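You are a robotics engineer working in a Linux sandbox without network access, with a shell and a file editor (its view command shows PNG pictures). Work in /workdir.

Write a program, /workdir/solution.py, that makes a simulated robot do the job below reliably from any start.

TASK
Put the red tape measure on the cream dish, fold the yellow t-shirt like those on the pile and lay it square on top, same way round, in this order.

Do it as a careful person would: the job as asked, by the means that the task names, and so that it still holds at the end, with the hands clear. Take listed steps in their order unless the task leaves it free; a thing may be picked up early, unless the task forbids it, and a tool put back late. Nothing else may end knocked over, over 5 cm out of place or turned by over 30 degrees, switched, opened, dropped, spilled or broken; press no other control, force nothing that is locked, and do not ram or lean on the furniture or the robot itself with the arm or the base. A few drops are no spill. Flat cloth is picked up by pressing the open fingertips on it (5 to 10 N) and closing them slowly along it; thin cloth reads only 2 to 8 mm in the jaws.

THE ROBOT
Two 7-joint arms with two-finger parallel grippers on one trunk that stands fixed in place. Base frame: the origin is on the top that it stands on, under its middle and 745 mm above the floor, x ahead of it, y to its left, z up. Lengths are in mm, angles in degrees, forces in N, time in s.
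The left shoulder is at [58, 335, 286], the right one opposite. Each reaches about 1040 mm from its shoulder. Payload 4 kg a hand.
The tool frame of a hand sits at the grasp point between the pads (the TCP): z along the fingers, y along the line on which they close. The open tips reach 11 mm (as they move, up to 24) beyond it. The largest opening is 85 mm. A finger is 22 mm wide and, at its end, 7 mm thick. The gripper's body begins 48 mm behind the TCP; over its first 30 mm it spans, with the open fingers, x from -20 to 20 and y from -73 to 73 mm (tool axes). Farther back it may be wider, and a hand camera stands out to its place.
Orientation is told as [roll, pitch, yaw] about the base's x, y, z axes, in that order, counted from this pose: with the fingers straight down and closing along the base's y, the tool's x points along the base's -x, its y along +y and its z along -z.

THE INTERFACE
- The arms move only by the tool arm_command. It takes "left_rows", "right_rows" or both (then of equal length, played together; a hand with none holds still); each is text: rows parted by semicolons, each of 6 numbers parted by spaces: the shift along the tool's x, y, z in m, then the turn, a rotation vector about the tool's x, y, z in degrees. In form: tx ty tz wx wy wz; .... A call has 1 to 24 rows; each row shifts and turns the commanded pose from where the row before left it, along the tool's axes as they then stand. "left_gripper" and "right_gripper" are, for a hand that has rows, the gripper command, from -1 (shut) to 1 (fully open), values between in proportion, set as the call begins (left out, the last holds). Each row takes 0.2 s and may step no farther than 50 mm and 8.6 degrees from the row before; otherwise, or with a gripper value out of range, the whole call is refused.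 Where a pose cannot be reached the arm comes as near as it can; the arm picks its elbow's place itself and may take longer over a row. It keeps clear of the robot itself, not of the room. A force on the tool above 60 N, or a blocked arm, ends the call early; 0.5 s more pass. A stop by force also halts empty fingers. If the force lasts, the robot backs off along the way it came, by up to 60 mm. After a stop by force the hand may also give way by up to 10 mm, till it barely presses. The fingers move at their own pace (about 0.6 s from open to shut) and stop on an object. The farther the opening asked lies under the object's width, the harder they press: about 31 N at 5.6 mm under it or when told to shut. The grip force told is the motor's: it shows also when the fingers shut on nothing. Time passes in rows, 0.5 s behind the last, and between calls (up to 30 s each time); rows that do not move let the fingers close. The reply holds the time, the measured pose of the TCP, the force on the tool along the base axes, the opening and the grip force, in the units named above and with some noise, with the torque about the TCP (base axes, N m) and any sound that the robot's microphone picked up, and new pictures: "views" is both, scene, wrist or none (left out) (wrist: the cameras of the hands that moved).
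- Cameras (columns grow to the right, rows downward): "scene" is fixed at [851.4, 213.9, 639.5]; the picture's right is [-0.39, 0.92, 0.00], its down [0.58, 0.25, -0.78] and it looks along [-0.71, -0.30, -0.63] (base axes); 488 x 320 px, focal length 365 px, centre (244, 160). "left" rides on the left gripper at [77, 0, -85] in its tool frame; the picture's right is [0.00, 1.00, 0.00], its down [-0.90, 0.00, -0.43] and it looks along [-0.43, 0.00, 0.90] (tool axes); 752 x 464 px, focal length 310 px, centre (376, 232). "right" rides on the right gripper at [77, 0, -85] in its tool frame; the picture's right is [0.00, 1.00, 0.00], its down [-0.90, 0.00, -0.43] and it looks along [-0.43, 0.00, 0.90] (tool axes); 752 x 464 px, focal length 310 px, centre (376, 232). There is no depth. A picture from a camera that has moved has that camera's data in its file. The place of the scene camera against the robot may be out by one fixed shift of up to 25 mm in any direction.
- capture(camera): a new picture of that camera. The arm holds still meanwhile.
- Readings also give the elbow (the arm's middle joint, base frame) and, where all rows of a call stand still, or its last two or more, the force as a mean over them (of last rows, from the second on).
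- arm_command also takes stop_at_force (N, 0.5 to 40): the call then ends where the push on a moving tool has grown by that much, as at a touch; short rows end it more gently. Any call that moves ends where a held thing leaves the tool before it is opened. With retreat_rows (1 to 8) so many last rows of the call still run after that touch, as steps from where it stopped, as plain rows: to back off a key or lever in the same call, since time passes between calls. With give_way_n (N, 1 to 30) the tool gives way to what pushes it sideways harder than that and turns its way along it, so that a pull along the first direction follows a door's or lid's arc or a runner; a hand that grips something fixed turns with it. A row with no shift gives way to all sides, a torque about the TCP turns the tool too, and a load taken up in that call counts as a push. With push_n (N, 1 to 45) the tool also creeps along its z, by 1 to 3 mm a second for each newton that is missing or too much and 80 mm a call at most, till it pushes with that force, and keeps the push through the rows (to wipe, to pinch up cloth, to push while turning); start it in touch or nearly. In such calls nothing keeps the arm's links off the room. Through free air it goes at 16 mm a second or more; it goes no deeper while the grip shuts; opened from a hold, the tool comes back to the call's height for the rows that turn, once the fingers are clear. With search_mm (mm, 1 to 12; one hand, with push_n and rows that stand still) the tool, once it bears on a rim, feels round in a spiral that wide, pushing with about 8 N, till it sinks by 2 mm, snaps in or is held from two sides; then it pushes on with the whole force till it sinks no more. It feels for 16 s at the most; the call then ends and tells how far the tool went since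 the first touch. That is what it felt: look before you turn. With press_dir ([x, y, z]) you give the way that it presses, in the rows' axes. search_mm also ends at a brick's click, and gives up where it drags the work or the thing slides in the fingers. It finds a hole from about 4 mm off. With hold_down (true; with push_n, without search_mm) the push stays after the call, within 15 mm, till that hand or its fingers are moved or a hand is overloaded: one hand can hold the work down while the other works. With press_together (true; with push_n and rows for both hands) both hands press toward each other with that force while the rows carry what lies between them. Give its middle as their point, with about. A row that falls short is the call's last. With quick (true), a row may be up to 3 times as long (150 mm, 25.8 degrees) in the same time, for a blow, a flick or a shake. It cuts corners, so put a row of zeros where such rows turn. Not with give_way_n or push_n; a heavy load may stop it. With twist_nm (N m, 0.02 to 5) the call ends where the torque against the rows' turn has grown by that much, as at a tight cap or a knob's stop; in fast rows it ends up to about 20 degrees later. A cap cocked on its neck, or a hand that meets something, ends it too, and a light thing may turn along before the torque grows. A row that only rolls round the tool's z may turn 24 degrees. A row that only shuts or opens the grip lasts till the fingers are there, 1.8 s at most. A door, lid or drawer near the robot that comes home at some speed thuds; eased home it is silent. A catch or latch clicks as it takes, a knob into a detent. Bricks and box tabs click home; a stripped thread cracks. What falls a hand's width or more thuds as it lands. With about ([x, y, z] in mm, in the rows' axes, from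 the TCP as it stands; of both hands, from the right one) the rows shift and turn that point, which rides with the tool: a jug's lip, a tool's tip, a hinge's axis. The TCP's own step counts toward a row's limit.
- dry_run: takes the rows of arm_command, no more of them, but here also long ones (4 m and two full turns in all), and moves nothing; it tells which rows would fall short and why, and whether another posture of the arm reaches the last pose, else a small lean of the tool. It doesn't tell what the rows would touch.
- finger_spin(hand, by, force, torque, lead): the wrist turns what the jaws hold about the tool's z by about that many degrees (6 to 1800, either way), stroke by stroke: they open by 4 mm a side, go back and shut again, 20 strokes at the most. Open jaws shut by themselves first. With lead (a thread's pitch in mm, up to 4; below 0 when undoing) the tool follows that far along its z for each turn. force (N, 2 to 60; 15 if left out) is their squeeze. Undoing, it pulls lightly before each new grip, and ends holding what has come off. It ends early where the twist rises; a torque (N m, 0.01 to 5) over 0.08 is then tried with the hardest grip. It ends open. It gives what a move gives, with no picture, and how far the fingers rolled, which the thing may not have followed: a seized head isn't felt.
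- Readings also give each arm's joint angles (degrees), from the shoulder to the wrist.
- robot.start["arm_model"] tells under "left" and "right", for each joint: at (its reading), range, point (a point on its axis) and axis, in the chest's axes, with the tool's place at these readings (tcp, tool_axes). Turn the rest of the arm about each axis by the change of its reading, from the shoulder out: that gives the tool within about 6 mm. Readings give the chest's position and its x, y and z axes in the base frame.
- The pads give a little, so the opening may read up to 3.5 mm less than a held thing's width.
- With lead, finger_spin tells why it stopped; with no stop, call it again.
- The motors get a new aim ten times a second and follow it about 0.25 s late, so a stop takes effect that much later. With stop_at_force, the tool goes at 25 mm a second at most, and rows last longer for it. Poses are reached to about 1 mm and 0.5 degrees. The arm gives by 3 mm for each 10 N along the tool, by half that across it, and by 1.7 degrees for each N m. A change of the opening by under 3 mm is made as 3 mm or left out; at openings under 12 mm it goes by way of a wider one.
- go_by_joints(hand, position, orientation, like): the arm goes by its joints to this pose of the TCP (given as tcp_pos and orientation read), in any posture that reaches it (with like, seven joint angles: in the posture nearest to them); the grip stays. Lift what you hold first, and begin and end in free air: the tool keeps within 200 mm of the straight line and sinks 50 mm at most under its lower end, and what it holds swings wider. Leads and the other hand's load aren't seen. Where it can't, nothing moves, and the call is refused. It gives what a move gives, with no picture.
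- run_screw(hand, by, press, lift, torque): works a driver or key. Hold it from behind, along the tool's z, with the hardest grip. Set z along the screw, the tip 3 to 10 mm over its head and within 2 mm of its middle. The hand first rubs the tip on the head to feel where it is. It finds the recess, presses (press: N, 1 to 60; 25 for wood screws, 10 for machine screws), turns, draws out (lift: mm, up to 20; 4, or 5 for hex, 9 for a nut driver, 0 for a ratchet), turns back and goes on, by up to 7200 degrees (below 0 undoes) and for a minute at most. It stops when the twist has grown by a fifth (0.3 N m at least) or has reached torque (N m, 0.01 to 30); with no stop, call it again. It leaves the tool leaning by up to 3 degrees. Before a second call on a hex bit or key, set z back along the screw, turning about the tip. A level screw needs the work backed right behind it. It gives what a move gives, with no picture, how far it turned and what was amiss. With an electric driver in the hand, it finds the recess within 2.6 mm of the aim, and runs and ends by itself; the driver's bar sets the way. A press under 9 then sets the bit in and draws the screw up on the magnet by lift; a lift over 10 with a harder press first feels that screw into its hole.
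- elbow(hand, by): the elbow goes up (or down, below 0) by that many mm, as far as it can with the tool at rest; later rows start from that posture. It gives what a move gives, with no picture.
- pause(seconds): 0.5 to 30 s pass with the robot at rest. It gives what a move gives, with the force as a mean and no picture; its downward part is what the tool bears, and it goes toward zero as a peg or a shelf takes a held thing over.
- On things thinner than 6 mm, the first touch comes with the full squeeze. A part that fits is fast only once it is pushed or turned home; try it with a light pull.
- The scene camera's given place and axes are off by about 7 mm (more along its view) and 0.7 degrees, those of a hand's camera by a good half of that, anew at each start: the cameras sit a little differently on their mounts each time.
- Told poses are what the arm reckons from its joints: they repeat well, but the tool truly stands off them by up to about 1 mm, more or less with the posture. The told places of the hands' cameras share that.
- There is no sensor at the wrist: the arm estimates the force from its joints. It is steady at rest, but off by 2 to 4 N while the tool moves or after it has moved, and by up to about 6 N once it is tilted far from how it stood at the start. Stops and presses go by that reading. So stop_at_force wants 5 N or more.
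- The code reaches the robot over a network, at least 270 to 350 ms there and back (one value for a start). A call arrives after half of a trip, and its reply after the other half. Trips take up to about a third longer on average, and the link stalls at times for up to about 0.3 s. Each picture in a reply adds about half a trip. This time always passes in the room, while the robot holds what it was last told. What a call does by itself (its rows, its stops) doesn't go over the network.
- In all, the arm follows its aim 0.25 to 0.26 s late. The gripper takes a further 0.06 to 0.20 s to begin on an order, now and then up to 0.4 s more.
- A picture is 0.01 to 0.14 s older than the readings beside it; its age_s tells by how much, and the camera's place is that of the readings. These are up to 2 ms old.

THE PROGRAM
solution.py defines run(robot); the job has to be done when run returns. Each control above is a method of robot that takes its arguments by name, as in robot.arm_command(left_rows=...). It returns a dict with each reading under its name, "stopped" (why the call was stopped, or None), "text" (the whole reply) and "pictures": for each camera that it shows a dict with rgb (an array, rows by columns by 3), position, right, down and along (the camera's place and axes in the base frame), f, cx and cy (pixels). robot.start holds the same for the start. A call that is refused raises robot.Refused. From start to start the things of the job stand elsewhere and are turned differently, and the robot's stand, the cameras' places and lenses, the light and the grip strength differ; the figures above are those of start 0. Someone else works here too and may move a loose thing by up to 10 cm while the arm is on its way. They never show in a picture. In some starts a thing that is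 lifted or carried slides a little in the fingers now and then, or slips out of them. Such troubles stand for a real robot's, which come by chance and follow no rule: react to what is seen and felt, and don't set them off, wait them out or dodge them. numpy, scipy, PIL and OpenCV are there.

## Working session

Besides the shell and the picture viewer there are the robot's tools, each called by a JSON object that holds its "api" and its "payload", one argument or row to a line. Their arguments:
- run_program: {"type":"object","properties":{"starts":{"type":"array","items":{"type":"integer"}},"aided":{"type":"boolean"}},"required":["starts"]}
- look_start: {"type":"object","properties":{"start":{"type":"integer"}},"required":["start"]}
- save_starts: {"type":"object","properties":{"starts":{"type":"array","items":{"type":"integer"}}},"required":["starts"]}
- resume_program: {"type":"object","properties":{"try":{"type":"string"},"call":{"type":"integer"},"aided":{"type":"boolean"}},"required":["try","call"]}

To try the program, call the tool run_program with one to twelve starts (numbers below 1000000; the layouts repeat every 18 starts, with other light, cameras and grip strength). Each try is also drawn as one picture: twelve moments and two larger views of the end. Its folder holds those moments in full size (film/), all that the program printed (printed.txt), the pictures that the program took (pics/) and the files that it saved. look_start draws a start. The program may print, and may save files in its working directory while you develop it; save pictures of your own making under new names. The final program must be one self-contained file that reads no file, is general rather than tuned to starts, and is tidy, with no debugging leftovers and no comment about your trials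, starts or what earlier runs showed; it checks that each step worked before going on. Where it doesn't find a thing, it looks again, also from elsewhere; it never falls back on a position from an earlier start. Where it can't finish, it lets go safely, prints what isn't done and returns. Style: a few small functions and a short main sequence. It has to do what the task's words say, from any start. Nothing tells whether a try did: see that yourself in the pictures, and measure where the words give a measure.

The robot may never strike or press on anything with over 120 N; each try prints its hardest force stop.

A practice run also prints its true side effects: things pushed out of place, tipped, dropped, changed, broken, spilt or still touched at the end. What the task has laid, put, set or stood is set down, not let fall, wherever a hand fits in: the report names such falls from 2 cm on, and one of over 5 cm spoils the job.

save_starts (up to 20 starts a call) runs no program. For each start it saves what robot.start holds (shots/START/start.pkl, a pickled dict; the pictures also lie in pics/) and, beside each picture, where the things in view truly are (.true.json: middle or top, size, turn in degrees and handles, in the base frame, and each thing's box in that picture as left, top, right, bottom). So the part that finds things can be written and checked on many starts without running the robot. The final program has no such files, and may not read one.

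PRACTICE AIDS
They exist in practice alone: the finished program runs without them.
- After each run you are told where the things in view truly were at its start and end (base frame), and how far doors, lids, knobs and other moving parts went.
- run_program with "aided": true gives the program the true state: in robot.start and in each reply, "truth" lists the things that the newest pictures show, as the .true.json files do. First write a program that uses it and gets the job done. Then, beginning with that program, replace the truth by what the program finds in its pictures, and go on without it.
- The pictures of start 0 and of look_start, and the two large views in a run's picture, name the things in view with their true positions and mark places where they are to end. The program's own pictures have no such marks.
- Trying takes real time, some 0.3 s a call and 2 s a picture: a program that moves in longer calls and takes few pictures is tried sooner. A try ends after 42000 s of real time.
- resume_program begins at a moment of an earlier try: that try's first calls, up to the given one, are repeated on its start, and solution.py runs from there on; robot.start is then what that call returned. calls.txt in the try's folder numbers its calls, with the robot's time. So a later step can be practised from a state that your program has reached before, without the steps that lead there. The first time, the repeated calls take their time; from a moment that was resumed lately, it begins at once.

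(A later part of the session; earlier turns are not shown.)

View /workdir/dev/v.png

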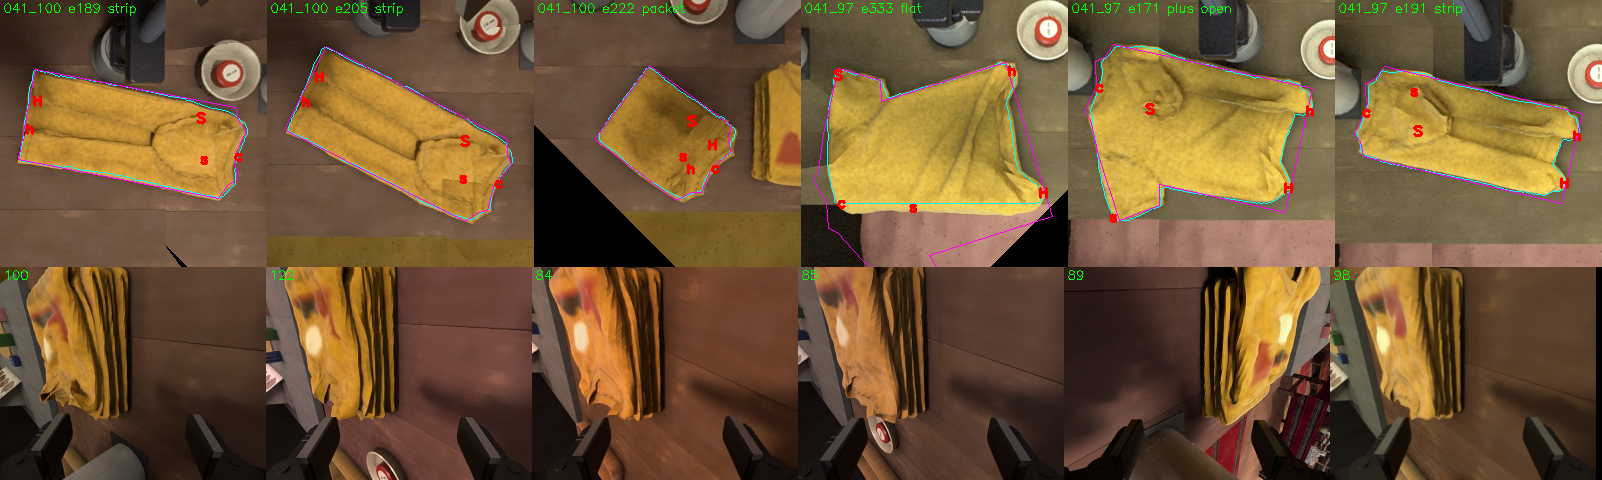

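```bash
cd /workdir/dev; cat parts/g_shirt.py parts/h_steps.py
```

```text
# ---------------------------------------------------------------- the shirt's stages and the room that they need

SHAPES = {"flat": garment(OPEN_SIDE, OPEN_SIDE), "plus open": garment(OPEN_SIDE, FOLDED_SIDE),
          "minus open": garment(FOLDED_SIDE, OPEN_SIDE), "strip": garment(FOLDED_SIDE, FOLDED_SIDE),
          "packet": garment(PACKET_SIDE, PACKET_SIDE) * (1, 1.06)}
AFTER_FOLD = {"flat": {1: "minus open", -1: "plus open"}, "plus open": {1: "strip"}, "minus open": {-1: "strip"}}
HEM = [(x, LENGTH) for x in range(-150, 151, 15)] + list(product((-HEM_HALF, HEM_HALF), range(LENGTH - 120, LENGTH, 15)))
CUFF_LINE = 165  # where the hands end, along the shirt, when they lay it down by its sleeves
TAIL_LENGTH = 370
BITE, DRAG_BITE, FOLD_LINE, SEAM_GRIP, HAND_GAP = 24, 19, 86, 365, 142
HEM_BITE, HEM_LANDING, PACKET_GRIP, PACKET_GAP = 24, 48, 82, 128
# The packet's way on to the pile: how far along the pile, how high, and how far the fingers lean back.
ON_TO_PILE = ((255, 235, 15), (257, 188, 15), (210, 183, 17), (162, 170, 21), (118, 142, 27), (87, 104, 33), (72, 74, 35))
PULLS, SLACKS = (0, 35, 55, 75, 95), (0, 50)
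PATS = [(x, y) for y in (155, 112, 70) for x in (-22, 22)]
DRAG_PRICE, PUSH_PRICE = 4, 5

Shirt = namedtuple("Shirt", "stage frame outline")


def both(x, *ys):
    return [[(x, y), (-x, y)] for y in ys]


def find_hem(outline, expected):
    """The shirt's frame as its two squarest corners give it, and how far its lower part is from that."""
    tree, found = cKDTree(outline), []
    for direction in range(0, 360, 10):
        plus, minus = corner(outline, direction - 45), corner(outline, direction + 45)
        frame = shifted(np.array([*(plus + minus)[:2] / 2, heading(plus - minus) + 90]), (0, -LENGTH))
        found.append((frame, tree.query(place(frame, HEM))[0].mean()))
    return min(found, key=lambda hem: hem[1] + min(abs(wrap(hem[0][2] - expected)) / 10, 8))


def recognise(job, outline, printed, stages, direction):
    """The shirt, at one of the stages that are expected of it or else at an earlier one."""
    hem, misfit = find_hem(outline, direction)
    fits = [(*fit(job.table, outline, SHAPES[stage], [direction]), stage) for stage in stages]
    fits.append((*fit(job.table, outline, SHAPES["flat"], [direction, hem[2]]), "face up" if printed else "flat"))
    frame, agreement, stage = max(fits, key=lambda found: found[1])
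    turned_over, kept = (handling(hem[None], both(across, LENGTH), [job.plus_hand])[0] for across in (-HEM_HALF, HEM_HALF))
    if agreement > (0.9 if stage == "flat" and stage not in stages else 0.72) and not (stage == "face up" and turned_over < kept):
        return Shirt(stage, frame, outline)
    hem_out = misfit < (12 if area(outline) > 75000 else 9) and np.ptp(local(hem, outline)[:, 0]) > 2 * HEM_HALF + 50
    return Shirt("hem out" if hem_out else "crumpled", hem, outline)


def examine(job, frame, spots=((0, 110), (0, 350)), stages=()):
    """Looks at these spots of the frame, and at others until the whole shirt has been seen."""
    chart, spots, elsewhere = Chart(job.table), list(place(frame, spots)), job.table.lookouts()
    middle = np.mean(spots, 0)
    for looks in range(12):
        chart.add(job.arms.look(spots.pop(0)), 12 if "packet" in stages else 5)
        outline, unseen, printed = chart.garment_near(middle)
        if not spots:
            spots = [elsewhere.pop()] if outline is None and elsewhere else list(unseen[len(unseen) // 2:][:1])
        if not spots:
            break
    if outline is None:
        raise Setback("the t-shirt was not found")
    job.shirt = recognise(job, outline, printed, stages, frame[2])


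def tail_need(job, frames):
    holder, off_centre = 1 - job.plus_hand, norm(place(frames, (0, TAIL_LENGTH / 2)) - (350, 0), axis=-1)
    return (job.table.crowding(frames, np.vstack(both(70, 120, TAIL_LENGTH + 50))) + handling(frames, [[(0, 0), (0, TAIL_LENGTH)]], [holder])
            + remoteness(holder, place(frames, (0, TAIL_LENGTH + 80))) + off_centre / 1000)


def trailing_need(job, frames, slack):
    """Where the table is shallow, the hands come back by the slack before they set the sleeves down."""
    zone = np.vstack(both(225, CUFF_LINE + slack / 2 - 10) + both(HEM_HALF + 15, LENGTH + 35))
    holds = both(215, CUFF_LINE + (slack or -20), LENGTH + 100) + both(HEM_HALF, LENGTH)
    return job.table.crowding(frames, zone) + job.table.crowding(frames, zone + (0, 90), True) + handling(frames, holds) + slack / 10


def hem_out_need(job, frames):
    toward_robot = np.maximum(-vec(frames[:, 2])[:, 0], 0)
    return np.min([trailing_need(job, frames, slack) for slack in SLACKS], 0) + 3 * toward_robot


def side_need(job, frames, stage, side):
    zone = np.array([(-70, 45), (128, 60), (262, 105), (178, SEAM_GRIP), (155, LENGTH), (-70, LENGTH)]) * (side, 1)
    holds = np.array([[CUFF, (HEM_HALF, SEAM_GRIP)], [(-70, CUFF[1]), (10, SEAM_GRIP)]]) * (side, 1)
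    later = fold_need(job, frames, AFTER_FOLD[stage][side])
    after_drag = DRAG_PRICE + np.sqrt(later) / (4 if stage == "flat" else 1.2)
    return job.table.crowding(frames, zone) + handling(frames, holds) + np.minimum(later, after_drag)


def half_fold_need(job, frames, pull):
    """The hem may pull the strip a little way, so that the shoulders come to lie on the table."""
    pulled = np.vstack(both(HALF_WIDTH, max(pull - 12, 0) - 12, pull + LENGTH))
    holds = both(HAND_GAP / 2, pull - 35, LENGTH)
    return 2 * job.table.crowding(frames, pulled) + handling(frames, holds, [job.plus_hand]) + pull / 50


def fold_need(job, frames, stage):
    """How much room the folds that are still to come lack, with the shirt in each of the frames."""
    if stage in AFTER_FOLD:
        return np.min([side_need(job, frames, stage, side) for side in AFTER_FOLD[stage]], 0)
    return np.min([half_fold_need(job, frames, pull) for pull in PULLS], 0)


def flat_need(job, frames):
    swept = np.vstack(both(100, -70) + both(CUFF[0], 20, CUFF[1]) + both(HEM_HALF, LENGTH + 20))
    holding = sum(handling(frames, both(HEM_HALF - 15, y), [job.plus_hand], LENGTH - 10 - y) for y in (0, LENGTH - 10))
    off_table = lack(20 - job.table.margin(place(frames[:, None], both(HEM_HALF - 15, LENGTH)[0]))).sum(-1) / 4
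    return job.table.crowding(frames, swept, True) / 3 + holding + off_table + fold_need(job, frames, "flat")


def site(job, need):
    return job.table.best_site(lambda frames: need(job, frames))


def push_need(table, starts, goals, shirt):
    """How hard it is to push the dish straight from the starts to the goals, past the shirt."""
    middle, radius = cv2.minEnclosingCircle(shirt.outline.astype(np.float32))
    others = [(*middle, radius - 10), *(disc for name, discs in table.things.items() if name != "dish" for disc in discs)]
    way, track = unit(goals - starts), np.linspace(starts, goals, 12)
    fingers = np.array([starts - PUSH_FROM * way, goals - DISH_RADIUS * way])
    gaps = np.vstack([np.minimum(clearance(track, others), table.margin(track)) - DISH_RADIUS, clearance(fingers, others) - 30])
    return lack(12 - gaps).sum(0) + np.minimum(remoteness(LEFT, fingers).sum(0), remoteness(RIGHT, fingers).sum(0)) / 2


def dish_parking(job):
    """Where the dish has to wait so that the shirt can be spread out; its own place if that will do."""
    def sites(*dishes):
        job.table.things["dish"] = [(*dish, DISH_RADIUS) for dish in dishes]
        return [site(job, need) for need in (tail_need, hem_out_need, flat_need)]

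    spots = job.table.spots(15)
    pushing = push_need(job.table, job.dish, spots, job.shirt) + push_need(job.table, spots, job.dish, job.shirt)
    nearness = sum(lack(420 - norm(spots - place(frame, (0, LENGTH / 2)), axis=1)) / 20 for frame, _ in sites()[1:])
    best = np.argmin(pushing + nearness + norm(spots - job.dish, axis=1) / 200)
    parked_cost, home_cost = (sum(cost for _, cost in sites(dish)) for dish in (spots[best], job.dish))
    return spots[best] if parked_cost + pushing[best] + PUSH_PRICE < home_cost else job.dish


# ---------------------------------------------------------------- spreading the shirt out

def draw_out(job, tip, face_up):
    """Hangs the shirt from a tip and trails it on the table, its print up; the other hand takes the far sleeve."""
    arms, holder, tail = job.arms, 1 - job.plus_hand, site(job, tail_need)[0]
    tip, start = roomy(job.table, tip, TIP_BITE), place(tail, (0, TAIL_LENGTH))
    options = []
    for side in (90, -90):
        first = easy_yaw(holder, tip, tip[2] + side)
        turned = easy_yaw(holder, start, first + tail[2] - tip[2] - 180 * face_up - 25)
        stations = [pose(place(tail, (0, y)), height, turned) for y, height in ((TAIL_LENGTH, 465), (TAIL_LENGTH - 65, 400), (0, 180))]
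        options.append({holder: [pose(tip, 130, first), pose((tip[:2] + start) / 2, 470, first), *stations]})
    path = arms.easiest(options)[holder]
    yaws = {holder: path[0][3]}
    pinch(arms, sight(arms, {holder: tip}, yaws, 8), yaws, TIP_BITE)
    arms.move({holder: path[:3]})
    arms.move({holder: path[3:]})
    trailing = place(tail, (0, TAIL_LENGTH - 90))
    outlines = [outline for outline, _ in arms.look(start, HOVER).cloths() if depth_in(outline, trailing) > -50]
    end = roomy(job.table, corner(beside_pile(job.table, outlines), tail[2]), TIP_BITE)
    grasp(arms, {job.plus_hand: end}, {job.plus_hand: [pose(end, 300, tail[2])]}, TIP_BITE)


def lay_by_sleeves(job):
    """Stretches the shirt between the hands and lays it down with its hem trailing."""
    arms, frame = job.arms, site(job, hem_out_need)[0]
    end = shifted(frame, (0, CUFF_LINE), 180)
    first = min((LEFT, RIGHT), key=lambda hand: handling(end[None], both(215, 0, -360), [hand])[0])
    sides = {first: 1, 1 - first: -1}

    def hanging(hand, half):
        return pose(place(end, (sides[hand] * half, -220)), 370, end[2] + 90)

    half = min(norm(np.diff(arms.poses[:, :2], axis=0)) / 2, 185)
    paths = arms.easiest(half_turns({hand: [hanging(hand, half), *sweep(end, side * 215, 290)] for hand, side in sides.items()}))
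    arms.move({hand: [arms.poses[hand] + pose((0, 0), 150, 0), path[0]] for hand, path in paths.items()})
    arms.move({hand: [pose(hanging(hand, 218), 370, path[0, 3])] for hand, path in paths.items()}, step=5, stop_at_force=5)
    half = norm(np.diff(arms.poses[:, :2], axis=0)) / 2 - 8
    slack = min(SLACKS, key=lambda slack: trailing_need(job, frame[None], slack)[0])
    paths = {hand: [pose(station, station[2], paths[hand][0, 3]) for station in sweep(end, side * half, 290, slack)] for hand, side in sides.items()}
    lay(arms, paths, stroke=[(0, 100)] if slack else EDGE_STROKE)
    examine(job, frame, [(0, 300)])
    return frame, {hand: -side for hand, side in sides.items()}


def change_grip(job, frame, sides):
    """One hand had no sleeve: it takes the tip that trails behind it, and the other hand takes what it had."""
    outline = job.shirt.outline
    sleeve = max((corner(outline, frame[2] + turn) for turn in (-45, 45)), key=lambda tip: np.abs(local(frame, tip)).sum())
    grips = {hand: sleeve if side * local(frame, sleeve)[0] > 0 else corner(outline, frame[2] - 125 * side) for hand, side in sides.items()}
    grasp(job.arms, {hand: roomy(job.table, grip, TIP_BITE) for hand, grip in grips.items()}, {hand: [] for hand in grips}, TIP_BITE)


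def unfold(job):
    """From any state, gets a sleeve into each hand and the hem out on the table."""
    stage, frame, outline = job.shirt
    if stage == "face up":
        tip = corner(outline, frame[2] - 100)
    else:
        middle = centroid(outline)
        tip = corner(outline, heading(outline[norm(outline - middle, axis=1).argmax()] - middle))
    draw_out(job, tip, stage == "face up")
    frame, sides = lay_by_sleeves(job)
    for _ in range(3):
        if job.shirt.stage == "crumpled":
            change_grip(job, frame, sides)
            frame, sides = lay_by_sleeves(job)


def lay_flat(job):
    """Lifts the shirt by the corners of its hem and lays it out at full length."""
    _, frame, outline = job.shirt
    goal = site(job, flat_need)[0]
    end = shifted(goal, (0, LENGTH - 25))
    grips = [np.array([*corner(outline, frame[2] + turn)[:2], frame[2] + 0.7 * turn]) for turn in (-45, 45)]
    grips, _ = share_out(grips, [[grip] for grip in grips])
    paths = {}
    for hand, grip in grips.items():
        across = (HEM_HALF - 17) * (1 if hand == job.plus_hand else -1)
        held = np.sign(local(frame, grip)[0]) * abs(across)
        paths[hand] = [pose(place(frame, (held, LENGTH - back)), height, frame[2] + 90) for back, height in ((50, 150), (150, 440))]
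        off_table = np.clip(15 - job.table.margin(place(end, (across, 0))), 0, 30)
        paths[hand] += sweep(end, across - np.copysign(off_table, across), 395)
    paths = grasp(job.arms, grips, paths, 34)
    job.arms.move(part(paths, 0, 3))
    lay(job.arms, part(paths, 3))
    examine(job, goal, stages=["flat"])


# ---------------------------------------------------------------- folding

def side_grips(shirt, side):
    """The tip of that side's sleeve, and its seam above the hem."""
    x, y = local(shirt.frame, shirt.outline).T
    spots = [side * x - 0.35 * np.abs(y - CUFF[1]) - 1000 * (y > 220), side * x - np.abs(y - SEAM_GRIP)]
    return [np.array([*shirt.outline[merit.argmax()], shirt.frame[2] - 90 * side]) for merit in spots]


def make_room(job):
    """Drags the shirt by one side, if that is worth it for the next folds; tells whether it did."""
    stage, frame, _ = job.shirt
    least, best = fold_need(job, frame[None], stage)[0] - DRAG_PRICE, None
    for side in (1, -1):
        grips = side_grips(job.shirt, side)
        held = local(frame, np.array(grips)) - (side * DRAG_BITE, 0)
        taking = handling(frame[None], [local(frame, np.array(grips))])[0] + lack(25 - job.table.room(np.array(grips)[:, :2])).sum()

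        def cost(frames):
            shift = local(frame, place(frames[:, None], held)) - held
            dragging = (lack(2 * np.abs(shift[..., 1]) - side * shift[..., 0] - 10) + shift[..., 0] ** 2 / 5e4).sum(-1)
            return taking + dragging + handling(frames, [held]) + fold_need(job, frames, stage)

        if taking < least:
            goal, total = job.table.best_site(cost)
            if total < least:
                least, best = total, (grips, held, goal)
    if best is None:
        return False
    grips, held, goal = best
    goal[2] = frame[2] + wrap(goal[2] - frame[2])
    middle = held.mean(0)
    stations = np.linspace(shifted(frame, middle), shifted(goal, middle), 6)
    paths = [[pose(place(station, spot - middle), 6, station[2]) for station in stations] for spot in held]
    lay(job.arms, grasp(job.arms, *share_out(grips, paths), DRAG_BITE, 3), grips[0][2] + goal[2] - frame[2])
    examine(job, goal, stages=[stage])
    return True


def fold_side(job):
    stage, frame, _ = job.shirt
    side = min(AFTER_FOLD[stage], key=lambda side: side_need(job, frame[None], stage, side)[0])
    grips, paths = side_grips(job.shirt, side), []
    for grip in grips:
        start = place(grip, (0, -BITE))
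        x, y = local(frame, start)
        paths.append(arc(start, place(frame, (2 * side * FOLD_LINE - x, y)), frame[2], 0.6, 12))
    lay(job.arms, grasp(job.arms, *share_out(grips, paths), BITE))
    examine(job, frame, stages=[AFTER_FOLD[stage][side], stage])


def span_at(shirt, length):
    """The middle of the folded shirt at that length, and how far from it the hands take hold."""
    x, y = local(shirt.frame, shirt.outline).T
    x = x[np.argsort(np.abs(y - length))[:40]]
    return (x.min() + x.max()) / 2, np.clip(np.ptp(x) / 2 - 13, 60, HAND_GAP / 2)


def shoulders_shift(job, frame):
    """How far the strip's shoulders lie from where the frame has them, as the hands see it from where they are."""
    chart, rim = Chart(job.table), resample(SHAPES["strip"], 5)
    for hand in (LEFT, RIGHT):
        chart.add(job.arms.view(hand), 5)
    outline = chart.garment_near(place(frame, (0, 50)))[0]
    if outline is None:
        return np.zeros(2)
    tree, shoulders = cKDTree(outline), place(frame, rim[rim[:, 1] < 100])
    return minimise(lambda shifts: (tree.query(shoulders + shifts[:, None])[0].clip(max=25) ** 2).mean(1), np.zeros(2), (8, 8), 4)[0]


def fold_in_half(job):
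    """Brings the hem over to the shoulders."""
    shirt = job.shirt
    pull = min(PULLS, key=lambda pull: half_fold_need(job, shirt.frame[None], pull)[0])
    pulled, yaw = shifted(shirt.frame, (0, pull)), shirt.frame[2] + 90
    middle, half = span_at(shirt, LENGTH - 35)
    grips, paths = [], []
    for across in (half, -half):
        grips.append(shifted(shirt.frame, (middle + across, LENGTH)))
        start, end = place(pulled, [(middle + across, LENGTH - HEM_BITE), (across, HEM_LANDING + HEM_BITE)])
        paths.append([pose(start, 6, yaw), *arc(start, end, yaw, 0.75, 14)])
    paths = grasp(job.arms, *share_out(grips, paths, [job.plus_hand]), HEM_BITE, 4)
    job.arms.move(part(paths, 0, 9), step=36)
    shift = shoulders_shift(job, pulled)
    lay(job.arms, {hand: path[9:] + pose(shift, 0, 0) for hand, path in paths.items()})
    examine(job, pulled + (*shift, 0), [(0, 100)], ["packet", "strip"])


def turn_over(packet, pile, across):
    """The path that lifts the packet by its shoulders until it hangs, and draws it on to the pile over its far edge."""
    up = [pose(place(packet, (across, PACKET_GRIP + 107 * (1 - np.cos(angle)))), 8 + 173 * np.sin(angle),
               packet[2] + 90, 16 * np.cos(angle) * vec(packet[2])) for angle in np.linspace(0.14, 1.57, 6)]
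    down = [pose(place(pile, (-across, along)), height, pile[2] + 90, lean * vec(pile[2])) for along, height, lean in ON_TO_PILE]
    return up + [pose(up[-1], down[0][2], up[-1][3])] + down


def pat_down(job):
    """Presses the folded shirt flat, from its fold to its shoulders."""
    arms, spots = job.arms, place(job.pile, PATS)
    options = [choice for hand in (LEFT, RIGHT) for choice in half_turns({hand: [pose(spot, 88, job.pile[2]) for spot in spots]})]
    (hand, path), = arms.easiest(options).items()
    arms.approach({hand: pose(path[0], 150, path[0, 3])})
    for station in path:
        arms.move({hand: [arms.raised(hand, 88), station, pose(station, 72, station[3])]})
        arms.move({hand: [pose(station, 28, station[3])]}, step=5, stop_at_force=10)


def lay_on_pile(job):
    """Takes hem and shoulders together, and turns the packet face up as it goes down on the pile."""
    locate_pile(job, place(job.pile, (0, FOLDED_LENGTH / 2)))
    packet, half = shifted(job.shirt.frame, (span_at(job.shirt, PACKET_GRIP)[0], 0)), PACKET_GAP / 2
    grips = [shifted(packet, (across, 18), 180) for across in (half, -half)]
    paths = [turn_over(packet, job.pile, across) for across in (half, -half)]
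    paths = grasp(job.arms, *share_out(grips, paths, [job.plus_hand]), PACKET_GRIP - 18, 6.5, brush=14, fixed=True)
    down = within_reach(part(paths, -len(ON_TO_PILE)), -1)
    job.arms.move(part(paths, 0, -len(ON_TO_PILE)), step=32)
    job.arms.move(part(down, 0, 1), step=32)
    lay(job.arms, part(down, 1), job.pile[2] + 180, FLAP_STROKE)
    return True


def finish_pile(job):
    """Pats the shirt down, and tells whether it lies face up and square on the pile."""
    pat_down(job)
    middle = shifted(job.pile, (0, FOLDED_LENGTH / 2))
    return any(norm((top - middle)[:2]) < 25 and abs(wrap(top[2] - middle[2])) < 12 for top in job.arms.look(middle, 380).piles())


def shift_dish(job, goal):
    return norm(goal - job.dish) < 25 or persist(job, slide_dish, 5, goal)


def advance_shirt(job):
    """Takes the shirt one stage on from where it is; where a stage will not give way, it begins afresh."""
    stage = job.shirt.stage
    if stage == "unknown":
        examine(job, job.shirt.frame, stages=[stage for stage in job.stages[-1:] if stage in SHAPES])
        return
    if job.stages[-3:] == [stage] * 3 or stage == "hem out" and job.stages[-2:] == [stage] * 2:
        stage = "crumpled"
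    job.stages.append(stage)
    try:
        if stage in ("crumpled", "face up"):
            shift_dish(job, job.parking)
            unfold(job)
        elif stage == "hem out":
            lay_flat(job)
        elif stage == "packet":
            if push_need(job.table, job.dish, job.home[None], job.shirt)[0] < 2:
                shift_dish(job, job.home)
            return lay_on_pile(job)
        elif not make_room(job):
            fold_in_half(job) if stage == "strip" else fold_side(job)
    except Setback:
        job.shirt = job.shirt._replace(stage="unknown")
        raise


def persist(job, step, turns, *details):
    """Repeats a step until it finds its work done, letting go safely after each setback."""
    in_a_row = 0
    while turns and in_a_row < 4:
        try:
            if step(job, *details):
                return True
            in_a_row = 0
        except (Setback, job.arms.robot.Refused) as setback:
            print("Setback:", setback)
            let_go(job.arms)
            in_a_row += 1
        turns -= 1
    return False


def run(robot):
    job = Job(robot)
    if not (persist(job, survey, 2) and persist(job, put_tape_on_dish, 6)):
        print("Not done: the tape measure is not on the dish, and the t-shirt is not folded.")
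        return
    job.home, job.parking = job.dish, dish_parking(job)
    if not (persist(job, advance_shirt, 30) and persist(job, finish_pile, 2)):
        print("Not done: the t-shirt does not lie folded and square on the pile.")
    if not shift_dish(job, job.home):
        print("Not done: the dish is not back in its place.")
    job.arms.approach({})
```

```bash
cd /workdir/dev; cat parts/e_cloth.py parts/c_table.py
```

```text
# ---------------------------------------------------------------- handling cloth
# A grip is a frame on the cloth's edge that points out of the cloth.

HOVER, PRESS, TIP_BITE = 190, 9, 32
# A stroke's stations: how far on and how far up.
EDGE_STROKE = ((18, 4), (40, 15), (45, 100))
FLAP_STROKE = ((16, 18), (50, 12), (80, 4), (84, 100))


def pinch_pose(grip, bite):
    return pose(place(grip, (0, -bite)), 0, grip[2] + 90)


def roomy(table, grip, bite):
    """The grip on a tip of cloth, swung round the inner finger until the outer one has room on the table."""
    swung = {turn: shifted(shifted(grip, (0, -bite), turn), (0, bite)) for turn in (0, 25, -25, 50, -50, 75, -75)}
    return swung[max(swung, key=lambda turn: min(table.room(place(swung[turn], (0, 20))), 50) - abs(turn) / 20)]


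def half_turns(paths):
    """The paths with each hand either way round, turning as little as it can against the line between the hands."""
    paths = {hand: np.array(path) for hand, path in paths.items()}
    line = wrap(heading(paths[LEFT] - paths[RIGHT]) - 90) if len(paths) == 2 else 0
    for hand, path in paths.items():
        path[:, 3] = line + np.unwrap(path[:, 3] - line, period=180)
    choices = [[path + pose((0, 0), 0, easy_yaw(hand, path.mean(0), path[:, 3].mean() + turn) - path[:, 3].mean()) for turn in (0, 180)]
               for hand, path in paths.items()]
    return [dict(zip(paths, choice)) for choice in product(*choices)]


def beside_pile(table, outlines):
    points = np.vstack([np.empty((0, 2)), *outlines])
    points = points[clearance(points, table.things["pile"]) > 20]
    if not len(points):
        raise Setback("no cloth under the hand")
    return points


def sight(arms, grips, yaws, height):
    """The grips, moved along their headings to where each hand's own camera finds the edge, or to where the trunk leaves room."""
    arms.approach({hand: pose(grip, HOVER, yaws[hand]) for hand, grip in grips.items()})
    edges = {hand: edge_near(beside_pile(arms.table, [outline for outline, _ in arms.view(hand).cloths(height)]), grip)
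             for hand, grip in grips.items()}
    return {hand: shifted(edge, (0, np.clip(clearance(edge, FEET) - 72, -14, 0))) for hand, edge in edges.items()}


def pinch(arms, grips, yaws, bite, thickness=2, brush=0):
    """One finger pins the cloth while the other slides up to it over the table and takes all its layers.

    Coming down, the inner finger can brush a raised edge outward, so that it ends between the two.
    """
    def jaws(hand, width, height=0):
        tilt = -vec(grips[hand][2]) * min(np.degrees(np.arctan2(thickness, width + 7)), 2.5 * thickness)
        return pose(place(grips[hand], (0, width / 2 - bite - min(brush, height))), thickness / 2 + height, yaws[hand], tilt)

    spare = np.clip(min(arms.table.room(grip[:2]) for grip in grips.values()) - 16, 9, 20)
    widths = np.r_[np.linspace(min(bite + spare, 83), 26, 2 + (bite > 27)), 0]
    shut = keyframes({hand: [jaws(hand, thickness)] for hand in grips}, arms.poses)[0]
    leans = settle(shut, grips, shut[:, 4:])[0] - shut
    arms.move({hand: [jaws(hand, widths[0], height) + leans[hand] for height in (90, 28, 14, 7, 1)] for hand in grips}, widths[0])
    arms.stay(grips, 3, push_n=PRESS)
    for wider, width in zip(widths, widths[1:]):
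        steps = {hand: arms.poses[hand] + np.linspace(0, jaws(hand, max(width, thickness)) - jaws(hand, wider), 2) for hand in grips}
        arms.send({hand: rows(step) + [STILL] for hand, step in steps.items()}, width, push_n=PRESS)
    arms.holding.update(grips)
    if any(arms.read(hand, "gripper_width") < 0.7 for hand in grips):
        raise Setback("the fingers shut on nothing")


def grasp(arms, grips, paths, bite, thickness=2, brush=0, fixed=False):
    """Pinches the cloth with the hands turned to suit the paths that follow, and returns those paths."""
    paths = arms.easiest(half_turns({hand: [pinch_pose(grip, bite), *paths[hand]] for hand, grip in grips.items()}))
    yaws = {hand: path[0, 3] for hand, path in paths.items()}
    edges = sight(arms, grips, yaws, thickness + 3)
    taken = grips if fixed else edges
    pinch(arms, taken, yaws, bite, thickness, brush)
    fading = np.linspace(1, 0, len(next(iter(paths.values()))))[:, None] ** 2
    return {hand: (path + fading * pose(taken[hand] - grips[hand], 0, 0))[1:] for hand, path in paths.items()}


def within_reach(paths, anchor):
    """The paths, drawn toward the station with that index wherever a hand would have to lean too far."""
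    def lean_cost(hand, station):
        upright = keyframes({hand: [pose(station, station[2], station[3])]}, [parked(1 - hand, (0, -1000 * SIDE[hand]), 80)] * 2)
        return settle(upright[0], [hand], np.zeros(4))[1]

    keys = np.stack(list(paths.values()), 1)
    for key in keys:
        while norm((keys[anchor] - key)[0, :2]) > 10 and max(map(lean_cost, paths, key)) > 25:
            key[:, :2] += 10 * unit((keys[anchor] - key)[:, :2])
    return dict(zip(paths, keys.transpose(1, 0, 2)))


def lay(arms, paths, way=None, stroke=EDGE_STROKE):
    """Carries the held cloth along the paths, lets go at their end and strokes down what stood between the fingers."""
    arms.move(paths, step=36)
    arms.holding.clear()
    arms.stay(paths, 1, 28)
    strokes = {}
    for hand, path in paths.items():
        here, onward = arms.poses[hand], vec(heading(path[-1] - path[-3]) if way is None else way)
        strokes.update(within_reach({hand: [here + pose(out * onward, up, 0) for out, up in ((0, 0), *stroke)]}, 0))
    try:
        arms.move(part(strokes, 1))
    except Setback:
        let_go(arms)


def share_out(grips, paths, first_hands=(LEFT, RIGHT)):
    """Two grips and their paths, each given to the hand that it suits."""
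    spots = np.stack([np.vstack([grip[:2], np.array(path)[:, :2]]) for grip, path in zip(grips, paths)], 1)
    first = min(first_hands, key=lambda hand: awkwardness(spots[:, ::SIDE[hand]]).sum())
    return dict(zip((first, 1 - first), grips)), dict(zip((first, 1 - first), paths))


def sweep(frame, across, hang, slack=0):
    """The path that lays hanging cloth out behind a hand, as far as the frame's x axis and back by the slack."""
    stations = ((hang + 70, hang + 25), (hang - 20, hang - 55), (0, 20 + slack) if slack else (40, 22), (slack, 6))
    return [pose(place(frame, (across, -back)), height, frame[2] + 90) for back, height in stations]


def arc(start, end, yaw, rise, top):
    """The path that turns a flap over from one spot to another."""
    return [pose(start + (end - start) * (1 - np.cos(angle)) / 2, 3 + rise * norm(end - start) / 2 * np.sin(angle) + top * min(angle, 1), yaw)
            for angle in np.linspace(0, np.pi, 15)[1:]]


def let_go(arms):
    """Sets down whatever is held, where there is room if it hangs, and lifts the hands clear."""
    hands = [hand for hand in arms.holding if arms.read(hand, "gripper_width") > 0.7]
    arms.holding.clear()
    with suppress(Setback):
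        if hands and arms.poses[hands, 2].max() > 150:
            spots = arms.table.spots(30)
            spot = spots[np.argmax(arms.table.room(spots) - sum(remoteness(hand, spots) for hand in hands))]
            shift = pose(spot - arms.poses[hands, :2].mean(0), 0, 0)
            arms.move({hand: [arms.raised(hand, 420) + shift if hand in hands else parked(hand, spot)] for hand in (LEFT, RIGHT)})
        if hands:
            arms.move({hand: [arms.raised(hand, min(arms.poses[hand, 2], 90))] for hand in hands})
            arms.move({hand: [arms.raised(hand, min(arms.poses[hand, 2], 20))] for hand in hands}, stop_at_force=6)
    for hand in np.argsort(-arms.poses[:, 2]):
        with suppress(Setback):
            arms.move({hand: [arms.poses[hand] + pose((0, 0), 4, 0)]})
            arms.stay([hand], 1, min(WIDE_OPEN, arms.read(hand, "gripper_width") + 25))
            rise = max(20, 150 - arms.poses[hand, 2])
            arms.move({hand: [arms.poses[hand] + pose(aside, rise, 0) for aside in ((0, 0), (40, 50 * SIDE[hand]))]})


# ---------------------------------------------------------------- the table and the room on it

def clearance(points, discs):
    discs = np.array(discs, float)
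    return (norm(points[..., None, :2] - discs[:, :2], axis=-1) - discs[:, 2]).min(-1)


def colour_steps(view, grid):
    """For each cell of the table's plane: the strength (to 1) and doubled direction of a step in colour."""
    red, green, blue = cv2.split(np.log(cv2.blur(cv2.medianBlur(view.rgb, 7).astype(np.float32), (3, 3)) + 6))
    seen = ~grown(view.sample(view.clear, grid) < 0.5, 3)
    step = 0
    for channel in (green, 2 * (red - green), green - blue):
        along_x, along_y = np.gradient(cv2.GaussianBlur(view.sample(channel, grid), (0, 0), 0.8))
        step = step + (along_x + 1j * along_y) ** 2
    return seen * np.clip(np.abs(step) ** 0.5 / 0.03 - 1, 0, 1) * np.exp(1j * np.angle(step))


def beside_arm(shoulders, wrists, points):
    """How far the points lie from the lines between shoulders and wrists, seen from above."""
    arms, offsets = wrists - shoulders, points - shoulders
    along = np.clip((offsets * arms).sum(-1) / (arms ** 2 + 1).sum(-1), 0, 1)
    return norm(offsets - along[..., None] * arms, axis=-1)


def remoteness(hand, spots, sway=None, height=0):
    """How hard it is for a hand to work at these spots, upright or else leaning along the sway."""
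    shifts = np.zeros(1) if sway is None else np.arange(-160, 161, 40)
    wrists = spots[..., None, :] + (0 if sway is None else shifts[:, None] * sway[..., None, :])
    reach = norm(wrists - SHOULDERS[hand, :2], axis=-1)
    trunk = lack(112 - beside_arm(SHOULDERS[hand, :2], wrists, 0)) + lack(70 - wrists[..., 0])
    arm = lack(262 - np.hypot(reach, height)) / 2 + lack(reach - 690) / 2 + trunk
    return (arm + (shifts / 80) ** 2).min(-1) + 3 * lack(74 - clearance(spots, FEET))


def awkwardness(pairs, height=0):
    """How hard it is for the left and the right hand to work at these pairs of spots together."""
    others = pairs[..., ::-1, :]
    in_the_way = lack(140 - beside_arm(SHOULDERS[:, :2], pairs, others)).sum(-1)
    crossed = lack(10 + (norm(pairs - SHOULDERS[:, :2], axis=-1) - norm(others - SHOULDERS[:, :2], axis=-1)).sum(-1))
    line = unit(pairs - others)[..., 0, :]
    return in_the_way + crossed + sum(remoteness(hand, pairs[..., hand, :], line, height) for hand in (LEFT, RIGHT))


def handling(frames, holds, first_hands=(LEFT, RIGHT), height=0):
    """The awkwardness of a series of two-handed holds in each frame; first_hands may take the first spot of each."""
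    pairs = place(frames[:, None, None], holds)
    return np.min([awkwardness(pairs[:, :, ::SIDE[hand]], height).sum(-1) for hand in first_hands], 0)


class Table:
    """The top's height in the base frame, its edges as outward normals and distances, and what stands on it."""

    def __init__(self):
        self.z, self.normals, self.distances = -4.0, vec(np.arange(0, 360, 90)), np.full(4, 1200.0)
        self.things, self.camera_shifts = {"robot": FEET}, np.zeros((2, 3))

    def margin(self, points):
        return (self.distances - points @ self.normals.T).min(-1)

    def inside(self, points):
        return points[self.margin(points) > 7]

    def discs(self):
        return np.array([disc for discs in self.things.values() for disc in discs], float)

    def room(self, points):
        return np.minimum(self.margin(points), clearance(points, self.discs()))

    def spots(self, spacing):
        """Places all over the part of the top that the hands reach."""
        spots = np.array(list(product(range(30, 850, spacing), range(-750, 751, spacing))), float)
        return spots[(self.margin(spots) > 50) & (np.minimum(remoteness(LEFT, spots), remoteness(RIGHT, spots)) < 10)]

    def lookouts(self):
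        return [spot for spot in np.array(list(product((250.0, 520.0), (0, 280, -280, 560, -560)))) if self.margin(spot) > -50]

    def crowding(self, frames, zone, may_overhang=False):
        """How far a convex zone of each frame runs into things or over the edge."""
        sides, discs = ConvexHull(zone).equations, self.discs()
        outside = (local(frames[:, None], discs) @ sides[:, :2].T + sides[:, 2]).max(-1)
        gaps = [(outside - discs[:, 2]).min(-1)]
        if not may_overhang:
            gaps.append(self.margin(place(frames[:, None], zone)).min(-1))
        return sum(lack(10 - gap) + lack(50 - gap) / 40 for gap in gaps)

    def best_site(self, cost):
        """The frame on the table with the least cost, and that cost."""
        spots = self.spots(40)
        frames = np.vstack([np.c_[spots - LENGTH / 2 * vec(turn), np.full(len(spots), turn)] for turn in range(0, 360, 20)])
        starts = frames[np.argsort(cost(frames))[:8]]
        return min((minimise(cost, start, (16, 16, 6), 3) for start in starts), key=lambda found: found[1])

    def find_edges(self, views, shortest):
        """An edge is a long straight step in colour that two views put in the same place."""
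        cell = 4.0
        grid = np.dstack(np.mgrid[-500:1100:cell, -1000:1000:cell])
        steps = np.array([colour_steps(view, grid) for view in views])
        marked = (np.abs(steps) > 0.2).sum(0) >= 2
        points, steps = grid[marked], steps[:, marked]
        best = (0, self.normals, self.distances)
        for angle in np.arange(0, 90, 0.5):
            normals, distances, total = vec(angle + np.arange(0, 360, 90)), [], 0
            for normal in normals:
                agree = np.clip(4 * (steps / complex(*normal) ** 2).real - 3 * np.abs(steps), 0, 1)
                least = max(normal @ foot[:2] + foot[2] for foot in FEET) - 15
                edges = np.arange(least, least + 900, cell)
                length = cell * np.histogram(points @ normal, edges, weights=np.sort(agree, 0)[-2])[0]
                length = np.convolve(length, [0.25, 0.5, 0.25], "same")
                first = np.argmax(length > max(shortest, 0.6 * length.max()))
                peak = first + np.argmax(length[first:first + 4])
                distances.append(edges[peak] + cell / 2 if length[peak] > shortest else 1200.0)
                total += length[peak]
            best = max(best, (total, normals, np.array(distances)), key=lambda found: found[0])
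        _, self.normals, self.distances = best

    def find_clutter(self, views):
        """Notes as an obstacle whatever else no view shows as plain wood."""
        grid = np.dstack(np.mgrid[100:800:5.0, -800:800:5.0])
        contrast = np.full(grid.shape[:2], np.nan)
        for view in views:
            red = cv2.medianBlur(view.rgb, 5)[..., 0] + np.float32(6)
            seen = (view.sample(view.clear, grid, 30) > 0.9) & (view.slant(grid) < 1.5)
            contrast[seen] = np.fmin(contrast, view.sample(cv2.dilate(red, disc(5)) / cv2.erode(red, disc(5)), grid, 30))[seen]
        for ring in rings((contrast > 1.42) & (self.margin(grid) > 25) & (clearance(grid, self.discs()) > 45)):
            if area(grid[ring]) > 900:
                self.things.setdefault("clutter", []).extend((*spot, 5) for spot in resample(grid[ring], 40))
```

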